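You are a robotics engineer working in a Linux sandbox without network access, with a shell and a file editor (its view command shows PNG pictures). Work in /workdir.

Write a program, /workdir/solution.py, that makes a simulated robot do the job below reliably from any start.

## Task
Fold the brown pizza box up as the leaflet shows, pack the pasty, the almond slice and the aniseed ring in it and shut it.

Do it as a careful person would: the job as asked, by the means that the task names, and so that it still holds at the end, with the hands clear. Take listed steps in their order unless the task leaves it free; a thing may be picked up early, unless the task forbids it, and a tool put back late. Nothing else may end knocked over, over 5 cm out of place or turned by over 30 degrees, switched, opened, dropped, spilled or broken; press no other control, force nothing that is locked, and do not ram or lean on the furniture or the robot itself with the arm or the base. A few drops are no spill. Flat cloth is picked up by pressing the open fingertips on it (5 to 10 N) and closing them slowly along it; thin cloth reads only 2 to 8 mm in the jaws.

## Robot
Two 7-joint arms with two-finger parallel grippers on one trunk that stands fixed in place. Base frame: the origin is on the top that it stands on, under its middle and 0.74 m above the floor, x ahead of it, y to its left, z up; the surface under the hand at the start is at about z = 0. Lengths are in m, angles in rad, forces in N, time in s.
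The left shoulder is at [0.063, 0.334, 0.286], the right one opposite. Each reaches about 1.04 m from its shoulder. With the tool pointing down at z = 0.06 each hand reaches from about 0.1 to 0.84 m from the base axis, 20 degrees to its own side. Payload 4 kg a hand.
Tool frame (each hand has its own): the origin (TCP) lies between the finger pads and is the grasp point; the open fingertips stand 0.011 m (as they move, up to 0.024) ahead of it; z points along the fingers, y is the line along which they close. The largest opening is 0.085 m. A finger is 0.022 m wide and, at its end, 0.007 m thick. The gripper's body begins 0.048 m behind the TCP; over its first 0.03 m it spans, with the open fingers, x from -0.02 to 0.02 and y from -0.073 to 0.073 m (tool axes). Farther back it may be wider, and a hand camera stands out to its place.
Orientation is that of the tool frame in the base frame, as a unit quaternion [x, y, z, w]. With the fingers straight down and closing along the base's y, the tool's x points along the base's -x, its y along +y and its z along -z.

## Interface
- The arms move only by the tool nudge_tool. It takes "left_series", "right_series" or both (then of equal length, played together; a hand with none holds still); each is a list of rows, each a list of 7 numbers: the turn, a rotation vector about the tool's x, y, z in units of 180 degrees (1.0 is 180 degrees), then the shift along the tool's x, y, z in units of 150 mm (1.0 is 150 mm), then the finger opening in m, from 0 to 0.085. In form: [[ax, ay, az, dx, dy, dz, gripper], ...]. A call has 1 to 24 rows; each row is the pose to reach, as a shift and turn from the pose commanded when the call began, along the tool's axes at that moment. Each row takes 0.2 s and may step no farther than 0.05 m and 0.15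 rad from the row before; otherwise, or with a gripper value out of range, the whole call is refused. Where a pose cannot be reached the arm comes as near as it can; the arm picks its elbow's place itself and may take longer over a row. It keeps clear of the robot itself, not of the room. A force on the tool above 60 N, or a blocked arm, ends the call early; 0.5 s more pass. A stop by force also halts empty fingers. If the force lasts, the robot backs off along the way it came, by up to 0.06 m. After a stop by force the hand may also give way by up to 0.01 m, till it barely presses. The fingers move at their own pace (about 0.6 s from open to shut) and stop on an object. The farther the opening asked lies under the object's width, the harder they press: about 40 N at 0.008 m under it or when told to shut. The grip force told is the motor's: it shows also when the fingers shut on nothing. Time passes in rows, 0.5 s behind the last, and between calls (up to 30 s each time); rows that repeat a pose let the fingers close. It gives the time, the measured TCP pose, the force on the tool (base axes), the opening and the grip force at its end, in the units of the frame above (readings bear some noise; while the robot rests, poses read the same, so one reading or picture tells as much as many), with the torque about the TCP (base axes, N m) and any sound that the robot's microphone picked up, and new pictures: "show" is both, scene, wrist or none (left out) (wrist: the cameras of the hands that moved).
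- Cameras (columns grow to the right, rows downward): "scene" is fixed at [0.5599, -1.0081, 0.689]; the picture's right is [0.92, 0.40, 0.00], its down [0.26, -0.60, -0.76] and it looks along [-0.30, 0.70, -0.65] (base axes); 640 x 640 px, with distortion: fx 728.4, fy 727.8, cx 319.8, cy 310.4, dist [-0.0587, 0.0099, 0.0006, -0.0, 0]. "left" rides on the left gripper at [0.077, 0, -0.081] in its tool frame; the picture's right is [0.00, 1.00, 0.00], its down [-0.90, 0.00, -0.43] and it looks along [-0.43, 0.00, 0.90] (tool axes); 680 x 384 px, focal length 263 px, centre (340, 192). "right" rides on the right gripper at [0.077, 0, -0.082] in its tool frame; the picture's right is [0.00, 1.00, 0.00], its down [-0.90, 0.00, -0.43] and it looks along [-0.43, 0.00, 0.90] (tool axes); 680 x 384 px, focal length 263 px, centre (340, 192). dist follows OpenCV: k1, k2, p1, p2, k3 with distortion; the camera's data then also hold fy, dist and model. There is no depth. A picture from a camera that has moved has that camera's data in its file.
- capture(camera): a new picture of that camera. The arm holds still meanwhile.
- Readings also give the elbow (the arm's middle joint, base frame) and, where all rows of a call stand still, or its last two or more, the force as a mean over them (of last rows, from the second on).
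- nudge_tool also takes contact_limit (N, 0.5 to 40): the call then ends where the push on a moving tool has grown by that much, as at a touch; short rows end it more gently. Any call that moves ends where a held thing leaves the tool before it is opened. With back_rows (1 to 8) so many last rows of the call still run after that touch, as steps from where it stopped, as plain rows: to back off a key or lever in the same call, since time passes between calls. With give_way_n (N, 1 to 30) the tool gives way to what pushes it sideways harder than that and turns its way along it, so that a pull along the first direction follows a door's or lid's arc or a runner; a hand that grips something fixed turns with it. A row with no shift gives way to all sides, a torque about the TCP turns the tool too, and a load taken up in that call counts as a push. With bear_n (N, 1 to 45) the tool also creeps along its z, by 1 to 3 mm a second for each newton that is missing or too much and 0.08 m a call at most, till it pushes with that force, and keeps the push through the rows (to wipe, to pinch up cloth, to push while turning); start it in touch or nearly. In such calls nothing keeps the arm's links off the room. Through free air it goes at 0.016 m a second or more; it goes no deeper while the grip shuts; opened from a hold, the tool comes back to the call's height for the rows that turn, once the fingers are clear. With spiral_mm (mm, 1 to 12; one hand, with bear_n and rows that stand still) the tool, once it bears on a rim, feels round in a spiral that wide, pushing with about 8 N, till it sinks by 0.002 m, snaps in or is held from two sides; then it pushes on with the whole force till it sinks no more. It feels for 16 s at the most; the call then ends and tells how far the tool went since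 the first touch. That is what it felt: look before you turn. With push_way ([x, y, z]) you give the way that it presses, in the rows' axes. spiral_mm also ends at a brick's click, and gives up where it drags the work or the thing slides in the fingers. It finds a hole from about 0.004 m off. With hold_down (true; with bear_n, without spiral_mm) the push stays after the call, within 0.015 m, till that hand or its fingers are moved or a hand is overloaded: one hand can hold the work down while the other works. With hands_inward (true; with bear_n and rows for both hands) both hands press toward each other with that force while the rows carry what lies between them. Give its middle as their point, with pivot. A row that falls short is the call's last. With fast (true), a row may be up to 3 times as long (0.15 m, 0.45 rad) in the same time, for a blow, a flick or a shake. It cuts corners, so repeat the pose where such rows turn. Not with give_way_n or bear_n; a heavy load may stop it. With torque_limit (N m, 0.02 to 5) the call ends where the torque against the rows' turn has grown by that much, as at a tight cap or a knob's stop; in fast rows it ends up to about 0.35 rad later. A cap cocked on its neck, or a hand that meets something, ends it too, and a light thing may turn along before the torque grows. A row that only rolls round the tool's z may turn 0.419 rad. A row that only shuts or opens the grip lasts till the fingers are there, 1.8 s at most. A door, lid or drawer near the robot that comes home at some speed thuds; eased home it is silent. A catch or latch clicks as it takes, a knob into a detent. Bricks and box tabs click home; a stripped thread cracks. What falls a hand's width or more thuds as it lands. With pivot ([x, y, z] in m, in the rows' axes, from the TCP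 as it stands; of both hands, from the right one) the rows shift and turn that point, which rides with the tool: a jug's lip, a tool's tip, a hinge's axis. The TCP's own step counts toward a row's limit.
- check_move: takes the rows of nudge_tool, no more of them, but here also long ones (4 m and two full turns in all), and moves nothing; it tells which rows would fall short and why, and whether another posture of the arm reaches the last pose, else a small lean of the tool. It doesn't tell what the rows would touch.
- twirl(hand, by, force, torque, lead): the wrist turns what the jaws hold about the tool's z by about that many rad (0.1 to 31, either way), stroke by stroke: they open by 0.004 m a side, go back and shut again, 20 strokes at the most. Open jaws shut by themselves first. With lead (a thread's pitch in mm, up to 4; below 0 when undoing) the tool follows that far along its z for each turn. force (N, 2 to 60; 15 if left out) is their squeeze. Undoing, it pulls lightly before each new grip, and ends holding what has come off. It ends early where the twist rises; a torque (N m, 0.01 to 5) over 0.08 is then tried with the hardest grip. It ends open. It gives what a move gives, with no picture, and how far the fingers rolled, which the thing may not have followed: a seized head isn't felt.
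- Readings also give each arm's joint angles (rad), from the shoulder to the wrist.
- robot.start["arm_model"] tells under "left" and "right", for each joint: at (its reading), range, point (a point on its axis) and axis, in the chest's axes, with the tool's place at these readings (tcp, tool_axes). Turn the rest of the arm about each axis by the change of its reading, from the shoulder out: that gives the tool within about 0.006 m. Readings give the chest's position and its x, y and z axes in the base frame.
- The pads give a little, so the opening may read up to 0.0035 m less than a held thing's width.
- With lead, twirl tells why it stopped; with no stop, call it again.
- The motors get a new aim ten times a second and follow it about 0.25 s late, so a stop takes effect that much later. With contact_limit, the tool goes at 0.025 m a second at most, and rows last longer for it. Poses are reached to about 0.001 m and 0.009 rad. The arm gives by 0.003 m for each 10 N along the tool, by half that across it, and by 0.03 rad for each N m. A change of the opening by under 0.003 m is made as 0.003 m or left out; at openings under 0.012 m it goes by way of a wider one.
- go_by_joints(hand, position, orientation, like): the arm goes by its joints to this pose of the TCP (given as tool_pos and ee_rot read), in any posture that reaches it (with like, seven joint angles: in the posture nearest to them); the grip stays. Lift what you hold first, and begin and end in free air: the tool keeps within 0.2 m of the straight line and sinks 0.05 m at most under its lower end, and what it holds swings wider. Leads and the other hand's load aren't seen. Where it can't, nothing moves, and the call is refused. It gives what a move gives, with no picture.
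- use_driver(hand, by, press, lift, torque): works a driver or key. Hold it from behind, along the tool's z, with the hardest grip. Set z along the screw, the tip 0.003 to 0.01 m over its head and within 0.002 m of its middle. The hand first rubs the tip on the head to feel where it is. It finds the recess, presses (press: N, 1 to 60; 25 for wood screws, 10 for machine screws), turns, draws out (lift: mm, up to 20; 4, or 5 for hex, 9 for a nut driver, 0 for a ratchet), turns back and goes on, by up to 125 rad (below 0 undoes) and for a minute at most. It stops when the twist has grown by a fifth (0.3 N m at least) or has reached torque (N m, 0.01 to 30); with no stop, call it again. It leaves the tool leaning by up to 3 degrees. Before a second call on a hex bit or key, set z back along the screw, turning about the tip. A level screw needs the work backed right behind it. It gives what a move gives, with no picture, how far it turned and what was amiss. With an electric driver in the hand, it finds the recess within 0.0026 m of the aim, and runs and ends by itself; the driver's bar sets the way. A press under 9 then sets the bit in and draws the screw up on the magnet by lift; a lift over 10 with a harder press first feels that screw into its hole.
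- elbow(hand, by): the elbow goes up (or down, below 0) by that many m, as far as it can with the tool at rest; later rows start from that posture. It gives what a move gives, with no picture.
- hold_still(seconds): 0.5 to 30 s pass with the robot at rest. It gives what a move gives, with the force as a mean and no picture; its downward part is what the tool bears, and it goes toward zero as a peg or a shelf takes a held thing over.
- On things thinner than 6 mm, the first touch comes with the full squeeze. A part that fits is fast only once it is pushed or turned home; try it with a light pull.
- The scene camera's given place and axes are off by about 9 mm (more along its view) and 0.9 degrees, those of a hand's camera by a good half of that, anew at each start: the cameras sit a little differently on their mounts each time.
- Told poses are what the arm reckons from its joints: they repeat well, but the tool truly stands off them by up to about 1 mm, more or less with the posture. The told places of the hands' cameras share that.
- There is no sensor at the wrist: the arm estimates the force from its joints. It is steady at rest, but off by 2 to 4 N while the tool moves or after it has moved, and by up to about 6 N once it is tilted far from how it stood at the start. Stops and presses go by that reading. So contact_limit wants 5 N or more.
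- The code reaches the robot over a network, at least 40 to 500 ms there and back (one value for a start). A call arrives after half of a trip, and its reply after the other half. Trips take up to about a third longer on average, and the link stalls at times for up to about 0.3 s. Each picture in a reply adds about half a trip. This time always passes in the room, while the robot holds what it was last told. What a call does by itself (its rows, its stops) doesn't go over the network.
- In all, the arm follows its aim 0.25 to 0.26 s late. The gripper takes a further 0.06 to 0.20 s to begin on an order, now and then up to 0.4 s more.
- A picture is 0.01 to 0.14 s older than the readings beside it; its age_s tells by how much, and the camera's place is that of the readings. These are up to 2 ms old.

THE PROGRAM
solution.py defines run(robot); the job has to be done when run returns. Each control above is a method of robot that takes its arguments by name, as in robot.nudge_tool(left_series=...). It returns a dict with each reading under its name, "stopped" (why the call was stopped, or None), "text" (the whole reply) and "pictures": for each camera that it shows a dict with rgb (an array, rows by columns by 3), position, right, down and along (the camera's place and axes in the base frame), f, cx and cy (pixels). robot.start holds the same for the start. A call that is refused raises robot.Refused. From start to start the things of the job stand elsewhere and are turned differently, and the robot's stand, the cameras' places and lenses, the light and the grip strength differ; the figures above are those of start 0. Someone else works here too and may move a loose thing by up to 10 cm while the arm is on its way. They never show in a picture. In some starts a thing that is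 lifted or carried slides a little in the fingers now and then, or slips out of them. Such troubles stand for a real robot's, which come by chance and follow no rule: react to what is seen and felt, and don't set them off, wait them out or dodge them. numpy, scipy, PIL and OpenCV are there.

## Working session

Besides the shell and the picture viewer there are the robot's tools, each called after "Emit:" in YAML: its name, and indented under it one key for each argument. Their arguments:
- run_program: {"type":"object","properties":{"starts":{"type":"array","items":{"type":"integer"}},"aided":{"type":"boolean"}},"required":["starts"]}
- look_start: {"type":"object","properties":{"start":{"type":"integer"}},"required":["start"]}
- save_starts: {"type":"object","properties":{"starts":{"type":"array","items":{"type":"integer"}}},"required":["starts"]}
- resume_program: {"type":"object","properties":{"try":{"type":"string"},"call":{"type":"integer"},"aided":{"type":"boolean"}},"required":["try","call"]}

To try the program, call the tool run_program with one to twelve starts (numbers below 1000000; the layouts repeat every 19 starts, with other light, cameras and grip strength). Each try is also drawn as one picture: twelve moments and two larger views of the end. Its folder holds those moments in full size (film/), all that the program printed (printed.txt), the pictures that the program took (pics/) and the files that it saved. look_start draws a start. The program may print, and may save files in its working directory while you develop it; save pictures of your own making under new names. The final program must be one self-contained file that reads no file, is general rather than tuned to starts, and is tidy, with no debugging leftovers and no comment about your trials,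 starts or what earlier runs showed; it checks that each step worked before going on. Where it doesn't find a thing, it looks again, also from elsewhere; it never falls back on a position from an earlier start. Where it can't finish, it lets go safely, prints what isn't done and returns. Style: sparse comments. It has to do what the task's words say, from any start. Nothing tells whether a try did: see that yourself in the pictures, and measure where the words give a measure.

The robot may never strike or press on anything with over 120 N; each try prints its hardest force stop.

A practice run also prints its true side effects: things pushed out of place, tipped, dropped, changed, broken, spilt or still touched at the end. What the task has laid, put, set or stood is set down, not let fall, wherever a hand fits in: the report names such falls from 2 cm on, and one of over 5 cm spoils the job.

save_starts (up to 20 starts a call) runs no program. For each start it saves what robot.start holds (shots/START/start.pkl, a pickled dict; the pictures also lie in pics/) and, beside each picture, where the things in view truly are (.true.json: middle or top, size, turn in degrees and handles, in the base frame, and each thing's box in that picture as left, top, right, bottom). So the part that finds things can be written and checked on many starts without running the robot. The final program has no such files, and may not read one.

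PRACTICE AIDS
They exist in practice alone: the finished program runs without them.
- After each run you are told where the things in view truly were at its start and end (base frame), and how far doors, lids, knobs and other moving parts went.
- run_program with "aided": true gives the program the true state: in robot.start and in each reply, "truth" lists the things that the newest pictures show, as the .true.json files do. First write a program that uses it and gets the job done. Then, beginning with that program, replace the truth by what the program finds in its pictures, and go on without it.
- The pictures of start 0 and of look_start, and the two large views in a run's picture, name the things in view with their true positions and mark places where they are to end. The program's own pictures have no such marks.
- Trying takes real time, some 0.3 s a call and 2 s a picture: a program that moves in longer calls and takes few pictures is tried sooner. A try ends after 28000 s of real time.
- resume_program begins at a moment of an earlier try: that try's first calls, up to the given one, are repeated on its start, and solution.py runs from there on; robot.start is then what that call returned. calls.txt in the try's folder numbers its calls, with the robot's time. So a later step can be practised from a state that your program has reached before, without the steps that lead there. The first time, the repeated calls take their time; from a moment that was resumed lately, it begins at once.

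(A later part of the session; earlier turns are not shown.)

```bash
cd /workdir; cat src/80_job.py
```

```text
# ---------------------------------------------------------------- the job

class Job:
    def __init__(self, robot):
        self.rig = Rig(robot)
        self.arms = self.rig.arms
        self.troubles = (Failed, robot.Refused)
        self.place, self.room = None, None
        self.folds = dict.fromkeys(list(PANELS)[1:], 0)
        self.packed, self.tries = {}, Counter()

    @property
    def frame(self):
        return on_table(self.place)

    @property
    def solids(self):
        return self.room.solids + [solid._replace(pose=self.frame @ solid.pose) for solid in box_solids(self.folds)]

    @property
    def corners(self):
        corners = box_corners(self.folds)
        return carried(self.frame, np.vstack([corners['floor'], corners['lid']]))

    def viewpoints(self, arm, target, height, solids):
        """Postures from which a hand's camera looks down on a point, the most upright first."""
        poses = []
        for tilt, aside, toward, side in itertools.product((15, 0), (0, 70, 140, 220), range(0, 360, 45),
                                                           range(0, 360, 30)):
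            axes = down(side, -tilt, side)
            camera = np.array([*target[:2] + aside * ray(toward), height])
            poses.append((aside - tilt, pose_of(camera - axes @ CAMERA, axes)))
        joints, spare = arm.posture(np.array([pose for _, pose in sorted(poses, key=lambda pair: pair[0])]))
        return joints[np.minimum(2 * spare, clearance(*arm.balls(joints, 85), solids)) > 30]

    def look_from(self, arm, target, height, solids, roll=None):
        postures = self.viewpoints(arm, target, height, solids)
        roll = arm.joints[6] if roll is None else roll
        for posture in postures[(abs(postures[:, 6] - roll) + np.linspace(0, 2, len(postures))).argsort()]:
            if rest_room(self.rig.other(arm), parts := [standing(arm, posture, 85)], solids).max() > 25:
                self.rig.bring(parts, solids)
                return self.rig.views(arm.name)
        raise Failed('there is no place to look from')

    def survey(self):
        """Finds everything on the table, and from the flat blank how the cameras truly sit."""
        rig = self.rig
        middle = np.mean([arm.pose[:3, 3] for arm in self.arms], 0) * [0.6, 1, 0]
        for arm in self.arms:
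            rig.nudge(arm, max(0, 310 - arm.pose[2, 3]) * Z)
        unknown = ROBOT_BODY + [TABLE_TOP._replace(pose=shifted(TABLE_TOP.pose, 265 * Z))]
        for height, roll in ((440, 1.3), (480, 0.8), (410, 1.8)):
            rig.mounts.update({camera: np.zeros(6) for camera in rig.mounts})
            views = rig.views('left', 'right')
            rig.bring([], unknown)
            views += rig.views()
            self.place = search_box(views, middle, (500, 650, 180), self.folds)
            for arm, sign in itertools.product(self.arms, (-1, 1)):
                views += self.look_from(arm, self.frame @ (0, 70, 0, 1), height, unknown, sign * roll)
            wrong, doubt, self.place = fit_blank(views, self.place)
            self.room = search_room(views, self.place)
            if self.room and doubt < 1 and wrong < 0.012:
                for arm in self.arms[::-1]:
                    views += self.look_from(arm, self.frame @ (0, 30, 0, 1), 240, self.solids, 0)
                self.place, _, _ = fit_box(views, self.place, self.folds, {}, list(rig.mounts), (8, 4, 3))
                if misfit(views[-2:], self.place, self.folds) < 0.02:
                    return
        raise Failed('the flat box, the board or the leaflet is not in sight')

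    def measure(self, views, changed=(), guesses=()):
        """Updates the box's place and folds; the changed groups of folds may stand anyhow."""
        guesses = guesses or [self.folds]
        springy = [names for names in SPRINGY if names not in changed]
        searches = [(0, changed), (160, [*changed, *(names for names in springy if guesses[0][names[-1]])])]
        near, far = sorted(self.arms, key=lambda arm: norm(arm.pose[:2, 3] - self.place[:2]))
        for arm, last_resort in ((None, []), (near, []), (far, [(400, [*changed, *springy])])):
            if arm:
                with contextlib.suppress(Failed):
                    views = views + self.look_from(arm, self.frame @ (0, 70, 0, 1), 400, self.solids)
            for (reach, groups), guess in itertools.product(searches + last_resort, guesses):
                place = search_box(views, self.place, (reach, reach, reach / 3.5), guess) if reach else self.place
                if found := match_box(views, place, guess, groups, self.room):
                    self.place, self.folds = found
                    return
        raise Failed('the box is not in sight')

    def confirm(self, arm):
        if misfit(self.rig.views(arm.name, 'scene'), self.place, self.folds, self.room) > 0.04:
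            raise Failed('the box has moved')

    def slide(self, merit, suits):
        """Moves the box by its walls to a place that suits, if there is one."""
        way = plan_slide(merit, suits, self.place, self.folds, self.arms, self.room)
        while way is not None and len(way) > 1:
            part, count = plan_hold([self.place, *way[1:]], self.folds, self.arms, self.room)
            if not part:
                raise Failed('no hand can move the box')
            arm, (above, *along) = part.arm, part.ways[:count + 1]
            self.rig.bring([part], self.solids)
            self.confirm(arm)
            self.rig.play({arm: along[:1]})
            self.rig.nudge(arm, gap=0)
            self.rig.play({arm: [grip._replace(pose=shifted(grip.pose, Z), gap=0) for grip in along]}, stride=12)
            self.place, way = way[count - 1], way[count - 1:]
            self.rig.nudge(arm, gap=above.gap)
            self.rig.nudge(arm, 60 * Z)
            self.measure(self.rig.views())

    def choose(self, groups):
        """The next step and the arms' parts in it; the box is moved where there is no room."""
        def first_step(place):
            for make, step in steps.items():
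                if parts := plan_step(step, self.arms, on_table(place), self.room, least):
                    return make, parts
            return None

        def fresh(make):
            """The step, with less merit for the ways of doing it that have failed."""
            step = make(self.folds)
            return step._replace(**{kind: [
                move._replace(merit=max(4, move.merit - 6 * self.tries[make, kind, number]))
                for number, move in enumerate(getattr(step, kind))] for kind in ('moves', 'helps')})

        steps = {make: fresh(make) for make in groups[0]}
        can_slide = max(self.folds[name + ' side'] for name in SIDES.values()) > 75
        for least, slide in itertools.product((13, 8, 3), (can_slide, False)):
            if found := first_step(self.place):
                return found
            if slide:
                self.slide(partial(room_ahead, groups, self.folds, self.arms, self.room, least + 2), first_step)
        raise Failed('there is no room to ' + steps[groups[0][0]].name)

    def attempt(self, make, parts):
        """Carries a step out and sees that it worked."""
        rig, planned = self.rig, self.corners
        self.tries.update((make, kind, part.number) for kind, part in zip(('moves', 'helps'), parts))
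        rig.bring(parts, self.solids)
        self.measure(rig.views())
        if norm(self.corners - planned).max() > 25:
            raise Failed('the box has moved')
        step = make(self.folds)
        tracks = {part.arm: moves[part.number].ways for part, moves in zip(parts, (step.moves, step.helps))}
        if held := holds_still(parts[-1].ways):
            (worker, work), (holder, holding) = tracks.items()
            rig.play({holder: holding[:2]}, self.frame)
            self.confirm(worker)
        guesses, self.folds = [*step.stages[::-1], self.folds], step.stages[-1]
        try:
            if held:
                rig.play({holder: holding[2:]}, self.frame)
                rig.feel_through(worker, work, self.frame)
                rig.play({holder: holding[::-1]}, self.frame)
            else:
                rig.play(tracks, self.frame)
        except self.troubles:
            rig.let_go()
            guesses.append(guesses.pop(0))
        self.measure(rig.views(), step.wanted, guesses)
        if not self.meets(step):
            raise Failed('could not ' + step.name)
        self.tries.clear()

    def meets(self, step):
        return self.rig.clicks >= step.clicks and all(low <= sum(self.folds[name] for name in names) <= high
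                                                      for names, (low, high) in step.wanted.items())

    def persist(self, action, tries):
        """Repeats an action that fails, each time with the hands freed and a new look at the box."""
        for _ in range(tries - 1):
            try:
                return action()
            except self.troubles:
                self.rig.let_go()
                self.measure(self.rig.views())
        return action()

    def fold(self, groups=FOLDING):
        def next_step():
            make, parts = self.choose(groups + SHUTTING)
            self.attempt(make, parts)
            return make

        while groups:
            done = self.persist(next_step, 5)
            groups = [group for group in ([make for make in groups[0] if make is not done], *groups[1:]) if group]

    def shut(self):
        def lower_and_press():
            if not self.meets(lower_lid(self.folds)):
                self.attempt(*self.choose(SHUTTING))
            self.attempt(*self.choose(SHUTTING[1:]))

        self.persist(lower_and_press, 5)

    def level(self, place):
        """The height of what a pastry lies on at a place."""
        if (abs(seen_from(self.room.board, place)[:2]) < (62, 134)).all():
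            return 12
        return CARD if (abs(seen_from(self.place, place)[:2]) < 90).all() else 0

    def find_foods(self, targets):
        """Looks from above some points, then from beside them, for the pastries that are not packed."""
        loose = {}
        for aside, target in itertools.product(((0, 0), (70, 70), (-70, -70)), targets):
            arm = min(self.arms, key=lambda arm: norm(arm.shoulder[:2] - target[:2]))
            [view] = self.look_from(arm, target[:2] + aside, 290, self.solids)
            board, score = search_board([view], self.room.board, 130, self.place, self.folds)
            if score > 1.3:
                self.room.board = board
            for food in [food for food in FOODS if food not in loose | self.packed]:
                place, score = search_food(view, food, target[:2] + aside, 150, self.level(target), self.room)
                if score < 1.22:
                    continue
                spot = seen_from(self.place, place)
                if abs(carried(on_table(spot), food.outline(0))[:, :2] - (0, 4)).max() < 78:
                    self.packed[food] = spot
                else:
                    loose[food] = place
            if len(loose | self.packed) == len(FOODS):
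                return loose
        raise Failed('a pastry is not in sight')

    def carry(self, food, loose):
        """Lays a pastry into the box."""
        def planned(box):
            high = [solid._replace(pose=on_table(box) @ solid.pose)
                    for solid in box_solids(self.folds) if solid.pose[2, 3] > 45]
            return plan_carry(food, loose, level, self.packed, box, self.arms, self.room.solids[1:] + high)

        def nearness(boxes):
            return -norm((on_table(boxes) @ (0, -150, 0, 1))[:, :2] - place[:2]) / 10

        rig, place, level = self.rig, loose[food], self.level(loose[food])
        if not planned(self.place):
            self.slide(nearness, planned)
        if not (part := planned(self.place)):
            raise Failed(f'there is no room to carry the {food.name}')
        arm, (above, close, *lower), (*over, lay, away) = part.arm, part.ways[:6], part.ways[6:]
        rig.bring([part], self.solids)
        rig.play({arm: [close]})
        seen, score = search_food(*rig.views(arm.name), food, place, 40, level, self.room)
        if score < 0.75 or norm(seen[:2] - place[:2]) > 9:
            raise Failed(f'the {food.name} has moved')
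        rig.play({arm: lower}, stride=1.2, contact_limit=6)
        rig.grip_gently(arm, lay.gap)
        for ways in (over[:1], over[1:], [lay]):
            rig.play({arm: [way._replace(gap=arm.gap) for way in ways]}, stride=18, carrying=True)
        rig.nudge(arm, gap=arm.gap + 12)
        rig.play({arm: [away._replace(gap=arm.gap)]})

    def pack(self):
        """Packs the pastries in their order, save where one lies in another's way."""
        def pack_one():
            hands = [arm.pose[:3, 3] for arm in self.arms if arm.pose[2, 3] < 120 and arm.gap > 20]
            loose = self.find_foods([*hands, self.room.board, self.place])
            if loose:
                self.carry(max((food for food in FOODS if food in loose),
                               key=lambda food: bool(grips_on(food, loose))), loose)
            return loose

        for _ in range(9):
            if not self.persist(pack_one, 6):
                return
        raise Failed('the pastries do not stay in the box')

    def leave(self):
        with contextlib.suppress(*self.troubles):
            self.rig.let_go()
            if self.room:
                self.rig.bring([], self.solids)


def run(robot):
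    job = Job(robot)
    tasks = [('find the things', job.survey), ('fold the box', job.fold),
             ('pack the pastries', job.pack), ('shut the box', job.shut)]
    try:
        while tasks:
            tasks[0][1]()
            tasks.pop(0)
    except job.troubles as trouble:
        print(f'Stopped: {trouble}. Not done: {", ".join(name for name, _ in tasks)}.')
    job.leave()
```

```bash
cd /workdir; cat src/45_steps.py src/70_rig.py
```

```text
# ---------------------------------------------------------------- the leaflet's steps

# One hand makes one of the moves, the other one of the helps. The box passes through the stages,
# and afterwards the sums of the named folds have to lie in the wanted ranges.
Step = namedtuple('Step', 'name moves helps stages wanted clicks', defaults=[0])
SIDES = {1: 'right', -1: 'left'}
HINGED_LID = ('back wall', 'lid')
FLAT_LID = dict.fromkeys(HINGED_LID, 0)
WINGS = [('right wing',), ('left wing',)]
FRONT = ('front wall', 'rim', 'inner wall')
SPRINGY = [HINGED_LID, ('flap',), *WINGS, FRONT[:1]]
ROLLED = dict.fromkeys([*FRONT, 'right front ear', 'left front ear', 'right side', 'left side'], 90)


def floor_holds(*force):
    return holds((0, 0), (25, 50), np.array(force, float))


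def lid_holds():
    return holds((0, 215), (35, 40), -42 * Z)


def fold_side(side, folds):
    name, ears = SIDES[side] + ' side', {f'{SIDES[side]} {end} ear': -35 for end in ('front', 'back')}
    return Step('fold up the ' + name, creases(name, 36.5, (0, -25, 25, -50, 50), 153, 18, 7),
                floor_holds(7 * side, 0, -35), [folds | {name: 45}, folds | {name: 90} | ears],
                {(name,): (80, 120)})


def fold_ear(side, end, folds):
    name = SIDES[side] + (' back ear' if end > 0 else ' front ear')
    return Step('turn in the ' + name, ear_tucks(side, end), floor_holds(0, 0, -22),
                [folds | {name: 86}], {(name,): (55, 180)})


def lift_front(folds):
    moves = [Move(raise_front(roll, lean), EASY - 0.7 * abs(lean))
             for lean in (0, 12, -12, 24, -24) for roll in (90, -90)]
    return Step('fold up the front wall', moves, floor_holds(0, -7, -35),
                [folds | dict(zip(FRONT, (38, 12, 9)))], {FRONT[:1]: (22, 95)})


def fold_front(folds):
    roll = np.clip(folds['rim'] + folds['inner wall'] + 10, 30, 90)
    moves = [Move(roll_front(min(folds['front wall'], 50), roll, camera_side, lean), EASY - abs(lean))
             for lean in (0, 10, -10, 18, -18) for camera_side in (0, 180)]
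    return Step('roll in the front wall', moves, floor_holds(0, -3, -35),
                [folds | dict(zip(FRONT, (48, 58, 22))), folds | ROLLED], {FRONT[:1]: (78, 110)})


def lock_front(folds):
    moves = [Move(press_rim(down(camera_side) @ turn(Y, lean)), EASY - abs(lean) / 2)
             for lean in (0, 15, -15, 30, -30) for camera_side in (0, 180)]
    return Step('click the tabs home', moves, floor_holds(0, 0, -15), [folds | ROLLED], {}, clicks=2)


def loosen_lid(folds):
    moves = [Move(prise_lid(along, roll, lean), EASY - 0.7 * abs(lean))
             for lean in (0, 12, -12, 24, -24) for along in (0, 35, -35) for roll in (90, -90)]
    return Step('lift the lid off the table', moves, floor_holds(0, 3, -30),
                [folds | {'lid': 45}, folds | {'back wall': 1, 'lid': 15}], {HINGED_LID: (9, 90)})


def fold_back_wall(folds):
    last = folds.get('flap', 0) > 45
    moves = [Move(raise_lid(folds['back wall'], folds['lid'], LID + (1.4 if last else FLAP),
                            camera_side, lean, 7 if last else 1), EASY - abs(lean) / 4)
             for lean in (0, 25, -25) for camera_side in (0, 180, 90)]
    stages = [folds | dict(zip(HINGED_LID, angles)) for angles in ((0, 30), (0, 60), (90, 45), (38, 35))]
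    return Step('fold up the back wall', moves, floor_holds(0, 0, -25), stages,
                {('back wall',): (22, 90), HINGED_LID: (50, 110)})


def lay_lid_back(folds):
    moves = [Move(lay_back(folds['back wall'], folds['lid'], turn(X, -tilt) @ turn(Y, lean) @ down(roll)),
                  EASY) for tilt in (0, 20) for lean in (0, 25, -25) for roll in (0, 180, -90)]
    return Step('lay the lid back', moves, floor_holds(0, 0, -25),
                [folds, folds | FLAT_LID, folds | {'back wall': 4, 'lid': 14}], {HINGED_LID: (0, 28)})


def fold_wing(side, folds):
    name = SIDES[side] + ' wing'
    return Step('crease the ' + name, creases(name, 28.5, (265, 228, 190), 100, 9, 0.5), lid_holds(),
                [folds | FLAT_LID, folds | {name: 53}], {(name,): (30, 110)})


def fold_flap(folds):
    return Step('fold in the flap', creases('flap', FLAP, (0, -35, 35), 160, 9, 6), lid_holds(),
                [folds | FLAT_LID, folds | {'flap': 45}, folds | {'flap': 94}], {('flap',): (80, 120)})


def lower_lid(folds):
    moves, helps = ([Move(carry_lid(side, folds['back wall'], folds['lid'], folds[name + ' wing'],
                                    camera_side, tilt), EASY - abs(tilt + 15) / 8)
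                     for tilt in (-15, 0, -30, 15, -45, 28, -60) for camera_side in (0, 180)]
                    for side, name in SIDES.items())
    stages = [folds | {'back wall': 60, 'lid': 40},
              folds | {'back wall': 82, 'lid': 69, 'right wing': 87, 'left wing': 87}]
    return Step('lead the wings into the box', moves, helps, stages,
                {HINGED_LID: (132, 190)} | dict.fromkeys(WINGS, (70, 120)))


def shut_lid(folds):
    leans = [(0, 0)] + [(tilt, toward) for tilt in (18, 35) for toward in range(0, 181, 45)]
    moves = [Move(press_lid(down(roll, tilt, toward)), EASY - tilt / 10)
             for tilt, toward in leans for roll in (0, 90, 180, -90)]
    return Step('press the lid shut', moves, [], [folds | {'back wall': 90, 'lid': 91}],
                {HINGED_LID: (176, 190)})


# The steps within a list may be taken in any order.
FOLDING = [[partial(fold_side, side) for side in SIDES],
           [partial(fold_ear, side, end) for end in (1, -1) for side in SIDES],
           [lift_front], [fold_front], [lock_front], [loosen_lid], [fold_back_wall], [lay_lid_back],
           [partial(fold_wing, side) for side in SIDES] + [fold_flap], [fold_back_wall]]
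SHUTTING = [[lower_lid], [shut_lid]]


# ---------------------------------------------------------------- the robot

TABLE_TOP = Solid(pose_of(-500 * Z, np.eye(3)), (3000, 3000, 500))


class Rig:
    """Moves the arms and takes the pictures."""

    def __init__(self, robot):
        self.robot = robot
        self.arms = [Arm(name, robot.start) for name in ('left', 'right')]
        self.mounts = {camera: np.zeros(6) for camera in ('left', 'right', 'scene')}
        self.clicks = 0

    def other(self, arm):
        return self.arms[arm is self.arms[0]]

    def views(self, *cameras):
        places = {arm.name: {'position': (arm.pose @ [*CAMERA, 1])[:3] / 1000} for arm in self.arms}
        solids = ROBOT_BODY + [solid for arm in self.arms for solid in arm.solids]
        return [View(camera, self.robot.capture(camera=camera)['pictures'][camera] | places.get(camera, {}),
                     self.mounts, solids) for camera in cameras or self.mounts]

    def note(self, reply):
        self.clicks += sum(line.count('click') for line in re.findall('heard:.*', reply['text']))
        for arm in self.arms:
            arm.read(reply)
            if reply['stopped'] or arm.name + ' hand out of reach' in reply['text']:
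                arm.aim = arm.pose
        return reply

    def play(self, tracks, frame=np.eye(4), stride=30, carrying=False, **options):
        """Takes one or both arms through waypoints, which are given in a frame."""
        now = {arm: (arm.aim, arm.gap) for arm in self.arms}
        rows = []
        for ways in zip(*tracks.values()):
            legs = {}
            for arm, way in zip(tracks, ways):
                way = moved(way, frame)
                start, end = now[arm][0], arm.loaded(way.pose, way.force, way.at)
                twist = Rotation.from_matrix(start[:3, :3].T @ end[:3, :3]).as_rotvec()
                legs[arm] = start, (end - start)[:3, 3], twist, way.gap
            count = 1 + int(max(max(norm(shift) / stride, norm(twist) / 0.12) for _, shift, twist, _ in legs.values()))
            for part in np.arange(1, count + 1) / count:
                for arm, (start, shift, twist, gap) in legs.items():
                    axes = start[:3, :3] @ Rotation.from_rotvec(part * twist).as_matrix()
                    now = now | {arm: (pose_of(start[:3, 3] + part * shift, axes), gap)}
                rows.append(now)
            rows += [now] * round(5 * ways[0].pause)
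        while rows:
            batch, rows = rows[:24], rows[24:]
            reply = self.send(batch, [arm for arm in self.arms if arm in tracks or arm.aim is not now[arm][0]], options)
            if 'held thing left' in (reply['stopped'] or ''):
                if carrying:
                    raise Failed('a pastry slipped from the fingers')
                rows = batch[int(re.search(r'row (\d+)', reply['stopped'])[1]) - 1:] + rows
            elif reply['stopped'] or 'out of reach' in reply['text']:
                raise Failed(reply['stopped'] or re.search('.*out of reach.*', reply['text'])[0])

    def feel_through(self, arm, ways, frame):
        while ways:
            count = next((i + 1 for i, way in enumerate(ways) if way.check), len(ways))
            self.play({arm: ways[:count]}, frame)
            way, ways = moved(ways[count - 1], frame), ways[count:]
            if way.check == 'grip':
                opening = np.inf
                while arm.opening < opening - 0.5:
                    opening = arm.opening
                    self.play({arm: [way]})
                if arm.opening > 5 * CARD:
                    raise Failed('the card has jammed')
            elif way.check == 'free':
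                if norm(arm.force) > 14:
                    raise Failed('the card has jammed')
            elif way.check:
                along = way.force / norm(way.force)
                farther = ((arm.pose @ np.linalg.inv(way.pose) @ [*way.at, 1])[:3] - way.at) @ along
                frame = shifted(frame, np.clip(farther if way.check == 'touch' else -farther, -5, 5) * along)

    def send(self, rows, arms, options):
        series = {}
        for arm in arms:
            changes = np.linalg.inv(arm.aim) @ [row[arm][0] for row in rows]
            series[arm.name + '_series'] = np.c_[
                Rotation.from_matrix(changes[:, :3, :3]).as_rotvec() / np.pi, changes[:, :3, 3] / 150,
                [np.clip(row[arm][1], 0, 85) / 1000 for row in rows]].tolist()
        reply = self.robot.nudge_tool(**series, **options)
        for arm in arms:
            arm.aim, arm.gap = rows[-1][arm]
        return self.note(reply)

    def nudge(self, arm, by=(0, 0, 0), gap=None, **options):
        way = Way(shifted(arm.aim, by), arm.gap if gap is None else gap)
        self.play({arm: [way]}, **options)

    def let_go(self):
        """Takes the load off both hands, frees the fingers and lifts them."""
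        self.play({arm: [Way(arm.pose, arm.gap)] for arm in self.arms})
        for arm in sorted(self.arms, key=lambda arm: -arm.pose[2, 3]):
            if arm.opening > 1.5 and arm.squeeze > 1:
                self.nudge(arm, gap=min(85, arm.opening + 12))
            if arm.pose[2, 3] < 100:
                self.nudge(arm, (100 - arm.pose[2, 3]) * Z)

    def grip_gently(self, arm, width):
        """Shuts the fingers bit by bit, each time from a wider gap, till they just hold."""
        for gap in np.arange(width + 0.3, width - 8, -0.35):
            self.play({arm: [Way(arm.aim, gap + 5), Way(arm.aim, gap, pause=0.6)]})
            if arm.squeeze > 2.7:
                return
        raise Failed('there is nothing between the fingers')

    def swing(self, arm, joints):
        pose = arm.links(joints)[2]
        reply = self.robot.go_by_joints(
            hand=arm.name, position=(pose[:3, 3] / 1000).tolist(), like=(joints * arm.signs).tolist(),
            orientation=Rotation.from_matrix(pose[:3, :3]).as_quat().tolist())
        arm.aim = pose
        if self.note(reply)['stopped']:
            raise Failed(reply['stopped'])

    def travel(self, part, solids):
        """Takes an arm to the start of its part if a way is free, and tells whether it did."""
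        arm, other, gap = part.arm, self.other(part.arm), part.ways[0].gap
        if gap < arm.gap:
            self.nudge(arm, gap=gap)
        if arm.opening > arm.gap + 2 and arm.squeeze > 2:
            self.nudge(arm, gap=85)
            self.nudge(arm, 50 * Z)
        route = plan_route(arm, part.joints[0], arm.gap, solids + [TABLE_TOP], other.balls(other.joints, other.gap))
        if route is None:
            return False
        try:
            for target in route:
                if abs(arm.links(target)[2] - arm.aim).max() > 0.02 or abs(target - arm.joints).max() > 0.25:
                    self.swing(arm, target)
        except self.robot.Refused:
            return False
        if gap != arm.gap:
            self.nudge(arm, gap=gap)
        return True

    def bring(self, parts, solids):
        """Takes arms to the starts of their parts; one that has none waits out of the way."""
        busy = {part.arm: part for part in parts}
        goals = {arm: plan_rest(arm, parts, solids) for arm in self.arms if arm not in busy} | busy
        waiting = list(goals)
        for attempt in range(5):
            waiting = [arm for arm in waiting if not self.travel(goals[arm], solids)]
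            if not waiting:
                return
            if attempt:
                stuck, other = waiting = [waiting[0], self.other(waiting[0])]
                passage = goals[stuck]._replace(joints=np.linspace(stuck.joints, goals[stuck].joints[0], 9))
                self.travel(plan_rest(other, [passage], solids), solids)
        raise Failed('the arms find no free way')
```

```bash
cd /workdir; cat src/60_see.py; cat dev/mr.py
```

```text
# ---------------------------------------------------------------- seeing

TABLE_COLOUR = np.float32([75, 100, 125])


class View:
    """A picture, sorted by colour, and where it was taken from."""

    def __init__(self, camera, picture, mounts, robot):
        self.camera, self.mounts = camera, mounts
        self.told = pose_of(np.array(picture['position']) * 1000,
                            np.column_stack([picture[axis] for axis in ('right', 'down', 'along')]))
        self.focal = np.array([picture['f'], picture.get('fy', picture['f'])])
        self.centre = np.array([picture['cx'], picture['cy']]) - 0.5
        self.distortion = picture.get('dist')
        colours = np.float32(picture['rgb']) + 6
        bluish = (colours[..., 2] > 1.25 * colours[..., 0]) & (colours[..., 1] > 40)
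        if bluish.mean() > 0.005:
            colours *= TABLE_COLOUR / np.median(colours[bluish], axis=0)
        red, blue = colours[..., 0], colours[..., 2]
        self.warmth = (red - blue) / (red + blue)
        warmth, self.light = (cv2.GaussianBlur(image, (0, 0), 0.8) for image in (self.warmth, colours.mean(-1)))
        self.hidden = self.cover(solid_corners(solid) for solid in robot
                                 if clearance(self.told[None, :3, 3], 0, [solid]) > 0)
        lit = (self.light > 30) & ~self.hidden
        self.blue, self.brown = lit & (warmth < -0.12), lit & (warmth > 0.11)
        self.card = self.brown & (warmth < 0.27)
        self.white = lit & (self.light > 110) & (abs(warmth) < 0.09)

    @property
    def pose(self):
        mount = self.mounts[self.camera]
        return self.told @ pose_of(mount[:3], Rotation.from_rotvec(np.radians(mount[3:])).as_matrix())

    def pixels(self, points):
        pose = self.pose
        local = (points - pose[:3, 3]) @ pose[:3, :3]
        slope = np.clip(local[..., :2] / np.maximum(local[..., 2:], 1), -60, 60)
        if self.distortion is not None:
            k1, k2, p1, p2, k3 = self.distortion
            square = np.minimum((slope ** 2).sum(-1, keepdims=True), 1)
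            slope = (slope * (1 + square * (k1 + square * (k2 + square * k3)) + 2 * slope @ [[p2], [p1]])
                     + square * [p2, p1])
        return slope * self.focal + self.centre

    def cover(self, bodies):
        """The pixels covered by convex bodies, each given by its corners."""
        mask, pose = np.zeros(self.warmth.shape, np.uint8), self.pose
        for corners in bodies:
            depth = (corners - pose[:3, 3]) @ pose[:3, 2:3] - 10
            ahead, behind = np.nonzero((depth > 0) & (depth.T < 0))
            cuts = (corners[behind] * depth[ahead] - corners[ahead] * depth[behind]) / (depth[ahead] - depth[behind])
            if len(corners := np.vstack([corners[depth[:, 0] > 0], cuts])):
                cv2.fillConvexPoly(mask, cv2.convexHull(np.int32(16 * self.pixels(corners))), 1, shift=4)
        return mask > 0

    def over_table(self, room, margin):
        """The pixels that look at the table, past the leaflet and the robot."""
        rows, columns = np.indices(self.warmth.shape)
        rays = np.dstack([(np.dstack([columns, rows]) - self.centre) / self.focal, 1 + 0 * rows]) @ self.pose[:3, :3].T
        ground = self.pose[:3, 3] + rays * self.pose[2, 3] / np.maximum(-rays[..., 2:], 0.01)
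        leaflet = self.cover([solid_corners(leaflet_solid(room.leaflet), 12)])
        return (room.inside(ground) > margin) & ~leaflet & ~self.hidden

    def card_on_table(self, room):
        return self.card & self.over_table(room, 15) & ~self.cover([solid_corners(board_solid(room.board))])


def sample(image, pixels, order=0):
    return ndimage.map_coordinates(image, [pixels[..., 1], pixels[..., 0]], np.float32, order)


def grid_around(place, reach, steps):
    axes = [centre + step * np.arange(-(far // step), far // step + 1)
            for centre, far, step in zip(place, reach, steps)]
    return np.stack(np.meshgrid(*axes, indexing='ij'), -1)


def search(near, reach, probes):
    """The place where the points that go with a thing collect the most from their images."""
    def collect(grid):
        return np.array([sum(sample(image, view.pixels(carried(on_table(places), points))).mean(-1)
                             for view, image, points in probes) for places in grid])

    def narrow(place, steps):
        grid = grid_around(place, 1.7 * steps, steps / 3)
        scores = collect(grid[None])[0]
        best = grid[scores >= scores.max() - 1e-6]
        place = best[norm(best - np.median(best, 0)).argmin()]
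        return narrow(place, steps / 3) if steps[0] > 2 else (place, scores.max())

    steps = np.divide(reach, 18)
    grid = grid_around(near, reach, steps)
    scores = ndimage.gaussian_filter(collect(grid), 0.5)
    peaks = scores == ndimage.maximum_filter(scores, 5)
    return max((narrow(place, steps) for place in grid[peaks][np.argsort(-scores[peaks])[:6]]),
               key=lambda found: found[1])


def box_cover(view, place, folds):
    return view.cover(carried(on_table(place), corners) for corners in box_corners(folds).values())


def search_box(views, near, reach, folds):
    corners = box_corners(folds)
    card = np.vstack([0.8 * c[:len(c) // 2] + 0.2 * c.mean(0) for c in corners.values()])
    hull = cv2.convexHull(np.float32(np.vstack(list(corners.values()))[:, :2]))[:, 0]
    beside = np.array([[*(p + 28 * p / norm(p)), 0] for a, b in zip(hull, np.roll(hull, 1, 0))
                       for p in np.linspace(a, b, int(norm(b - a) / 50) + 1, endpoint=False)])
    return search(near, reach, [probe for view in views for probe in (
        (view, 1.0 * view.card - view.blue, card), (view, 1.0 * view.blue - view.card, beside))])[0]


def search_board(views, near, reach, place, folds):
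    probes = []
    for view in views:
        box = box_cover(view, place, folds)
        wood, ground = 1.0 * (view.brown & ~box), 1.0 * (view.blue | box & view.brown)
        probes += [(view, wood - ground - view.white, rectangle(52, 124, 12, 30)),
                   (view, ground - wood, rectangle(65, 138, 6, 30))]
    return search(near, (reach, reach, 90), probes)


def search_food(view, food, near, reach, level, room):
    """Where a pastry lies at a level near a point, be it in the light or in shade, and its score."""
    def found(light):
        image = (food.colour(warmth, light) - 0.5) * view.over_table(room, -25)
        return search((*near[:2], 0), (reach, reach, 180), [
            (view, sign * image, food.outline(-sign * margin) + level * Z) for sign in (1, -1) for margin in (2, 7)])

    warmth = cv2.GaussianBlur(view.warmth, (0, 0), 0.8)
    return max(found(view.light), found(1.35 * view.light), key=lambda result: result[1])


def search_room(views, place):
    """The table's outline, the board and the leaflet, seen round the flat blank."""
    cells = grid_around(place * [1, 1, 0], (1200, 1200, 0), (6, 6, 1))[:, :, 0]
    votes = sum(sample(1.0 * view.blue - view.brown, view.pixels(cells)) for view in views if view.camera != 'scene')
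    blue = ndimage.binary_opening(votes > 0, iterations=3)
    patches = ndimage.label(blue | (norm(cells[..., :2] - place[:2]) < 250))[0]
    top = cells[blue & (patches == patches[len(cells) // 2, len(cells) // 2])]
    if len(top) < 3000:
        return None
    table = cv2.boxPoints(cv2.minAreaRect(np.float32(top[:, :2])))
    face = leaflet_solid((0, 0, 0)).pose @ pose_of(-100 * Y, turn(X, 90))
    probes = []
    for view in views:
        ground = 1.0 * (view.blue | box_cover(view, place, {}) & view.brown)
        probes += [(view, image, carried(face, np.vstack([rectangle(210 + m, 148 + m, 0, 70) for m in margins])))
                   for image, margins in ((view.white - 2 * ground, (-8, -30)), (ground - view.white / 2, (8, 30)))]
    leaflet, leaflet_score = search(place, (600, 600, 180), probes)
    board, board_score = search_board(views, place, 600, place, {})
    return Room(np.float64(table), board, leaflet) if min(board_score, leaflet_score) > 0.8 else None


def outline_marks(view, place, folds, reach):
    """Points of the box's silhouette, each with the card's edge seen near it and its normal."""
    poses = {name: on_table(place) @ pose for name, pose in panel_poses(folds).items()}
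    bodies = {name: carried(pose, prism(PANELS[name].outline, CARD)) for name, pose in poses.items()}
    covered = view.cover(bodies.values())
    offsets = np.arange(-reach - 2.5, reach + 3, 0.5)
    marks = []
    for name, pose in poses.items():
        eye = (view.pose[:3, 3] - pose[:3, 3]) @ pose[:3, :3]
        outline = PANELS[name].outline
        for a, b in zip(outline, np.roll(outline, -1, 0)):
            count, along = int(norm(b - a) / 4) - 1, np.r_[b - a, 0] / norm(b - a)
            if count < 1:
                continue
            facing = (eye[:2] - a) @ [along[1], -along[0]] > 0
            points = np.c_[np.linspace(a, b, count + 2)[1:-1], np.full(count, CARD * (facing != (eye[2] > 0)))]
            pixels = view.pixels(carried(pose, points))
            normals = (view.pixels(carried(pose, points + along)) - pixels)[:, ::-1] * [1, -1]
            outward = np.sign(((pixels - view.pixels(bodies[name].mean(0))) * normals).sum(1))
            normals *= (outward / (norm(normals) + 1e-9))[:, None]
            line = pixels[:, None] + offsets[:, None] * normals[:, None]
            warmth = sample(view.warmth, line, 1)
            fall = (warmth[:, 4:-6] - warmth[:, 6:-4]) * (
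                sample(view.brown, line[:, :-10]) * sample(view.blue, line[:, 10:]))
            for i in np.flatnonzero((fall.max(1) > 0.06) & (sample(covered, pixels + 3.5 * normals) == 0)):
                k = fall[i].argmax()
                ramp = warmth[i, k:k + 11]
                share = np.clip((ramp - ramp[-1]) / max(ramp[0] - ramp[-1], 0.1), 0, 1)
                marks.append((name, points[i], line[i, k] + (share.sum() - 0.5) / 2 * normals[i], normals[i]))
    return marks


def fit_box(views, place, folds, doubts, cameras=(), reaches=(12, 6, 3)):
    """Fits the place, the doubtful folds and the named cameras' mounts to the box's outline.

    Gives the place, the folds and the doubt that is left about the place.
    """
    mounts, order = views[0].mounts, list(PANELS)
    guess = np.r_[place, [folds.get(name, 0) for name in doubts], np.zeros(6 * len(cameras))]
    spread = np.r_[20, 20, 10, list(doubts.values()), [5, 5, 5, 0.6, 0.6, 0.6] * len(cameras)]

    def unpack(values):
        mounts.update(zip(cameras, values[3 + len(doubts):].reshape(-1, 6)))
        return values[:3], {**folds, **dict(zip(doubts, values[3:]))}

    def misses(values):
        place, folds = unpack(values)
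        poses = on_table(place) @ np.array(list(panel_poses(folds).values()))
        miss = np.concatenate([[]] + [
            ((view.pixels(carried(poses[panels], points[:, None])[:, 0]) - edges) * normals).sum(1)
            for view, panels, points, edges, normals in found])
        return np.r_[np.sign(miss) * np.sqrt(np.log1p((4 * miss / reach) ** 2)), (values - guess) / spread,
                     np.minimum(0, np.cumsum([folds.get(name, 0) for name in HINGED_LID]))]

    values = np.concatenate([guess[:3 + len(doubts)], *(mounts[camera] for camera in cameras)])
    for reach in reaches:
        found = []
        for view in views:
            if marks := outline_marks(view, *unpack(values), reach):
                names, *rest = zip(*marks)
                found.append((view, [order.index(name) for name in names], *map(np.array, rest)))
        result = optimize.least_squares(misses, values, x_scale=spread, max_nfev=25, ftol=1e-4)
        values = result.x
    left = np.sqrt(np.diag(np.linalg.inv(result.jac.T @ result.jac)))
    return *unpack(values), max(left[0], left[1], 3 * left[2])


def fit_blank(views, near):
    """Fits the flat blank, which looks much the same end for end, and the cameras' mounts."""
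    def fitted(guess):
        mounts = views[0].mounts
        mounts.update({camera: np.zeros(6) for camera in mounts})
        place, _, doubt = fit_box(views, guess, {}, {}, list(mounts), (20, 16, 8, 4))
        return misfit(views, place, {}), doubt, place

    place = search_box(views, near, (300, 300, 180), {})
    turned = search_box(views, place + (*157 * ray(place[2] + 90), 180), (50, 50, 20), {})
    return fitted(min(place, turned, key=lambda guess: fitted(guess)[0]))


def scan_folds(views, place, folds, groups, room):
    """Tries groups of folds over their whole range, for what covers the card and no table."""
    evidence = [1.0 * view.card_on_table(room) - view.blue for view in views]
    for names in [*groups] * min(len(groups), 2):
        ranges = [range(0, 91, 15) if name == 'back wall' else range(-42 if 'ear' in name else 0, 120, 6)
                  for name in names]
        angles = np.array([[folds[name] for name in names], *itertools.product(*ranges)])
        scores = np.array([sum(image[box_cover(view, place, folds | dict(zip(names, some)))].sum()
                               for view, image in zip(views, evidence)) for some in angles])
        bias = (2 + 0.0003 * np.ptp(scores)) * norm(angles - angles[0])
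        folds = folds | dict(zip(names, angles[(scores - bias).argmax()]))
    return folds


def misfit(views, place, folds, room=None):
    """The table seen within the box's outline and the card seen beside it, as a share of the box."""
    wrong = right = 0
    for view in views:
        covered = box_cover(view, place, folds)
        right += view.brown[covered].sum()
        wrong += view.blue[ndimage.binary_erosion(covered, iterations=4)].sum()
        if room:
            wrong += view.card_on_table(room)[~ndimage.binary_dilation(covered, iterations=4)].sum()
    return wrong / right if right else np.inf


def match_box(views, place, guess, groups, room):
    """The place and folds, from a guess of them, that account for the pictures, or None."""
    def fitted(place, folds):
        doubts = {name: 4 for name, angle in folds.items() if angle not in (0, 90)}
        doubts |= {name: 20 for names in groups for name in names}
        hidden = [name for name, angle in folds.items() if 'ear' in name and angle > 45]
        return fit_box(views, place, folds, {name: doubts[name] for name in doubts if name not in hidden})

    place, folds, doubt = fitted(place, guess)
    if groups:
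        place, folds, doubt = fitted(place, scan_folds(views, place, guess, groups, room))
    return (place, folds) if doubt < 0.6 and misfit(views, place, folds, room) < 0.018 else None


# re-run measures offline with all the pictures taken in them: mr.py RUN:N ... ; draws the two worst views of each
exec(open('/workdir/dev/v0.py').read())
out=[]
_mf=misfit; LAST=[0]; _fb=fit_box
def fit_box(*a): LAST[0]=_fb(*a); return LAST[0]
for arg in sys.argv[1:]:
    run,n=arg.split(':')
    log,snaps,rv=runlog(run); i=[i for i,s in enumerate(snaps) if s['tag']=='measure' and s['n']<=int(n)][-1]; s=snaps[i]
    place0,folds0,M,room=unsnap(s); changed=[tuple(n) for n in s['names']]
    end=snaps[i+1]['pics']-(snaps[i+1].get('views') or 0) if i+1<len(snaps) else 10**6
    allv=rv(s['pics']-s['views'],end,M); folds0=(s.get("guesses") or [folds0])[0]
    for n in sorted({s['views'],len(allv)}):
        views=allv[:n]; ok=match_box(views,place0,folds0,changed,room); place,folds,doubt=LAST[0]
        print(arg,s['n'],n,bool(ok),place,f'doubt {doubt:.2f} misfit {misfit(views,place,folds):.3f} {misfit(views,place,folds,room):.3f}',[round(float(misfit([v],place,folds,room)),3) for v in views])
    print('   true',s['true'][0],{k:(round(folds[k]),round(t['now'])) for k,t in s['true'][1].items() if k in folds and abs(t['now']-folds[k])>3})
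    for v in sorted(views,key=lambda v:-np.nan_to_num(misfit([v],place,folds,room),posinf=0)*v.brown[box_cover(v,place,folds)].sum())[:2]:
        im=draw(v,place,folds,1); c=box_cover(v,place,folds)
        im[v.blue&ndimage.binary_erosion(c,iterations=4)]=(255,0,255); im[v.card_on_table(room)&~ndimage.binary_dilation(c,iterations=4)]=(0,0,255)
        if v.camera=='scene': im=cv2.getRectSubPix(im,(680,384),tuple(v.pixels(carried(on_table(place),np.array([[0,60,30.]])))[0]))
        out.append(cv2.resize(im,None,fx=.75,fy=.75,interpolation=cv2.INTER_AREA))
cv2.imwrite('/tmp/o.png',np.vstack([np.hstack(out[i:i+2]) for i in range(0,len(out),2)]))
```

```bash
cd /workdir; ls -d runs/054_* | tr '\n' ' '; echo; for r in 5 13; do echo == $r; grep -n "wings into\|press the lid" runs/054_start$r/trace.txt | head; tail -32 runs/054_start$r/trace.txt | cut -c1-260; done
```

```text
runs/054_start10 runs/054_start11 runs/054_start12 runs/054_start13 runs/054_start16 runs/054_start17 runs/054_start2 runs/054_start5 runs/054_start6 runs/054_start7 runs/054_start8 runs/054_start9 
== 5
66:#460 965s STEP lead the wings into the box l:at[125. 133.] tilt34@60 cam172 r:at[-125.  133.] tilt32@-121 cam172
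69:#471 986s   EXC in attempt Failed('could not lead the wings into the box')
72:#475 991s STEP lead the wings into the box l:at[113. -38.] tilt34@61 cam172 r:at[-82. -29.] tilt33@-120 cam172
80:#497 1116s STEP lead the wings into the box l:at[131. 152.] tilt47@68 cam-11 r:at[-131.  151.] tilt32@-121 cam-8
85:#517 1230s STEP press the lid shut r:at[ 0. -5.] tilt0@-180 cam-90
88:#527 1258s   EXC in attempt Failed('could not press the lid shut')
91:#531 1262s STEP press the lid shut r:at[ 0. -5.] tilt0@-180 cam0
#438 915s   look right 290 ani[ 501. -627. -174.]e[ 1.2 -0.1] ani[ 500. -628.  -44.]e[ 0.4 -1.1]
#452 952s    grip 50.9 3.5
#457 962s   look right 290 ani[ 396. -322.  101.]e[-1.2 -0.5]
#460 965s     False [ 349.9 -335.6   53.9] err[ 0.4 -0.1 -0.5] bw=47 lid=29 rw=53 lw=54(52)
#460 965s STEP lead the wings into the box l:at[125. 133.] tilt34@60 cam172 r:at[-125.  133.] tilt32@-121 cam172
#466 978s     pre [ 349.9 -336.2   54. ] err[ 0.5 -0.7 -0.3] bw=45(47) lid=31(28) flap=102(94) rw=52 lw=56(52)
#471 986s     False [ 353.  -339.1   52.6] err[ 0.1 -0.7 -0.6] bw=86 lid=61(64) flap=101(94) rw=81(87) lw=156(87)
#471 986s   EXC in attempt Failed('could not lead the wings into the box')
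#475 991s     pre [ 353.1 -339.3   52.7] err[ 0.2 -0.9 -0.5] bw=87 lid=61(64) rw=81(87) lw=159(87)
#475 991s     False [ 353.1 -339.3   52.7] err[ 0.2 -0.9 -0.5] bw=87 lid=61(64) rw=81(87) lw=159(87)
#475 991s STEP lead the wings into the box l:at[113. -38.] tilt34@61 cam172 r:at[-82. -29.] tilt33@-120 cam172
#480 997s     pre [ 352.8 -338.8   52.9] err[-0.2 -0.4 -0.4] bw=87 lid=61(64) rw=83(87) lw=159(87)
#485 1006s   look left 400
#489 1046s   look right 400
#493 1085s   EXC in measure Failed('the box is not in sight')
#493 1085s   EXC in attempt Failed('the box is not in sight')
#497 1116s     pre [ 344.4 -344.5   59.6] err[ 1.8 -0.1 -0. ] bw=41(43) lid=31(29) flap=78(94) rw=35 lw=37(41)
#497 1116s     False [ 344.4 -344.5   59.6] err[ 1.8 -0.1 -0. ] bw=41(43) lid=31(29) flap=78(94) rw=35 lw=37(41)
#497 1116s STEP lead the wings into the box l:at[131. 152.] tilt47@68 cam-11 r:at[-131.  151.] tilt32@-121 cam-8
#504 1140s     pre [ 343.9 -344.9   59.5] err[ 1.2 -0.5 -0.1] bw=41(43) lid=30 flap=79(94) rw=34 lw=41
#509 1150s   look left 400
#513 1192s   look right 400
#517 1230s     True [ 347.3 -346.9   59. ] err[-0.2  0.6 -0.2] bw=87(83) lid=61(65) rw=92(86) lw=90(86)
#517 1230s STEP press the lid shut r:at[ 0. -5.] tilt0@-180 cam-90
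#522 1246s     pre [ 348.9 -348.2   59.3] err[ 1.4 -0.7  0. ] bw=84 lid=64 rw=92(86) lw=95(86)
#527 1258s     False [ 348.1 -347.6   59.2] err[ 1.1 -0.1 -0.3] bw=91 lid=84(91)
#527 1258s   EXC in attempt Failed('could not press the lid shut')
#531 1262s     pre [ 348.3 -347.9   59.2] err[ 1.3 -0.4 -0.3] bw=92 lid=84(91) rw=92(87) lw=93(87)
#531 1262s     True [ 348.3 -347.9   59.2] err[ 1.3 -0.4 -0.3] bw=92 lid=84(91) rw=92(87) lw=93(87)
#531 1262s STEP press the lid shut r:at[ 0. -5.] tilt0@-180 cam0
#536 1269s     pre [ 348.7 -347.6   59.3] err[ 1.7 -0.1 -0.2] bw=90 lid=88(91) rw=92(87) lw=91(87)
#541 1282s     True [ 349.1 -347.8   59.3] err[ 2.1 -0.3 -0.2] bw=88(90) lid=90
== 13
60:#443 1086s STEP lead the wings into the box l:at[127. 136.] tilt47@68 cam169 r:at[-125.  135.] tilt32@-121 cam172
63:#454 1110s   EXC in attempt Failed('could not lead the wings into the box')
68:#458 1117s STEP lead the wings into the box l:at[111. -42.] tilt34@61 cam172 r:at[-126.  -39.] tilt45@-113 cam169
71:#468 1162s   EXC in attempt Failed('could not lead the wings into the box')
77:#485 1208s STEP lead the wings into the box l:at[126. 168.] tilt34@60 cam172 r:at[-101.  164.] tilt16@-180 cam180
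81:#500 1259s STEP press the lid shut r:at[ 0. -5.] tilt0@-180 cam-90
#396 968s   look right 290 pas[ 318. -330.   50.]e[-1.1 -0.9]
#399 972s   look right 290 alm[ 585. -540.  136.]e[ 0.7 -0.2] ani[ 643. -480. -195.]e[ 0. -1.] alm[ 583. -536.  136.]e[-1.3  3.5]
#414 1013s    grip 36.5 2.8
#419 1024s   look right 290 alm[ 351. -407.   49.]e[0.3 1.2]
#422 1029s   look right 290 ani[ 644. -479. -124.]e[ 0.9 -0.5] ani[ 642. -479. -126.]e[-1.  -0.2]
#435 1071s    grip 51.2 2.8
#440 1082s   look right 290 ani[ 398. -346. -168.]e[-1.5 -1.2]
#443 1086s     False [ 351.8 -356.4   49.3] err[-0.7  0.3  0.1] bw=47 lid=29(27) rw=49(52) lw=53
#443 1086s STEP lead the wings into the box l:at[127. 136.] tilt47@68 cam169 r:at[-125.  135.] tilt32@-121 cam172
#449 1100s     pre [ 352.  -357.2   49.4] err[-0.4 -0.6  0.1] bw=48 lid=24(27) rw=51 lw=59(53)
#454 1110s     False [ 353.2 -355.5   47. ] err[-1.4  2.2 -0.3] bw=93 lid=55(62) flap=102(95) rw=86 lw=53(86)
#454 1110s   EXC in attempt Failed('could not lead the wings into the box')
#458 1117s     pre [ 353.  -355.6   47. ] err[-1.5  2.1 -0.3] bw=93 lid=55(62) flap=103(95) rw=86 lw=51(86)
#458 1117s     False [ 353.  -355.6   47. ] err[-1.5  2.1 -0.3] bw=93 lid=55(62) flap=103(95) rw=86 lw=51(86)
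#458 1117s SLIDE
#458 1117s     [ 353.  -355.6   47. ] err[-1.5  2.1 -0.3] lid=55(62) flap=103(95) lw=51(86)
#458 1117s STEP lead the wings into the box l:at[111. -42.] tilt34@61 cam172 r:at[-126.  -39.] tilt45@-113 cam169
#463 1151s     pre [ 353.9 -356.2   46.9] err[-0.6  1.3 -0.3] bw=90(86) lid=52(62) rw=79(87) lw=50(86)
#468 1162s     False [ 355.3 -377.4   41.7] err[-0.7  1.1 -0.8] bw=27(42) lid=38(25) rw=50(52) lw=105(58)
#468 1162s   EXC in attempt Failed('could not lead the wings into the box')
#472 1170s     pre [ 355.5 -377.5   41.8] err[-0.6  1.  -0.6] bw=28 lid=38 rw=51 lw=106
#472 1170s     False [ 355.5 -377.5   41.8] err[-0.6  1.  -0.6] bw=28 lid=38 rw=51 lw=106
#472 1170s SLIDE
#485 1208s     pre [ 370.3 -391.8   72. ] err[0.3 0.2 0.4] bw=41 lid=27(24) rw=57(52) lw=106
#485 1208s     [ 370.3 -391.8   72. ] err[0.3 0.2 0.4] 
#485 1208s STEP lead the wings into the box l:at[126. 168.] tilt34@60 cam172 r:at[-101.  164.] tilt16@-180 cam180
#491 1221s   look right 400
#495 1240s     pre [ 370.2 -391.9   71.5] err[ 0.2  0.  -0.2] bw=38(42) lid=29(24) rw=56(52) lw=51(58)
#500 1259s     True [ 370.8 -393.2   71.9] err[-4.2  1.3 -0.6] bw=92(84) lid=57(65) rw=80(86) lw=87
#500 1259s STEP press the lid shut r:at[ 0. -5.] tilt0@-180 cam-90
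#506 1274s     pre [ 374.8 -393.7   72.5] err[-0.2  0.8 -0. ] bw=87(84) lid=63(65) rw=85 lw=91(86)
#511 1288s     True [ 375.7 -394.8   72.5] err[ 0.7 -0.3 -0. ] bw=90 lid=86(91)
```

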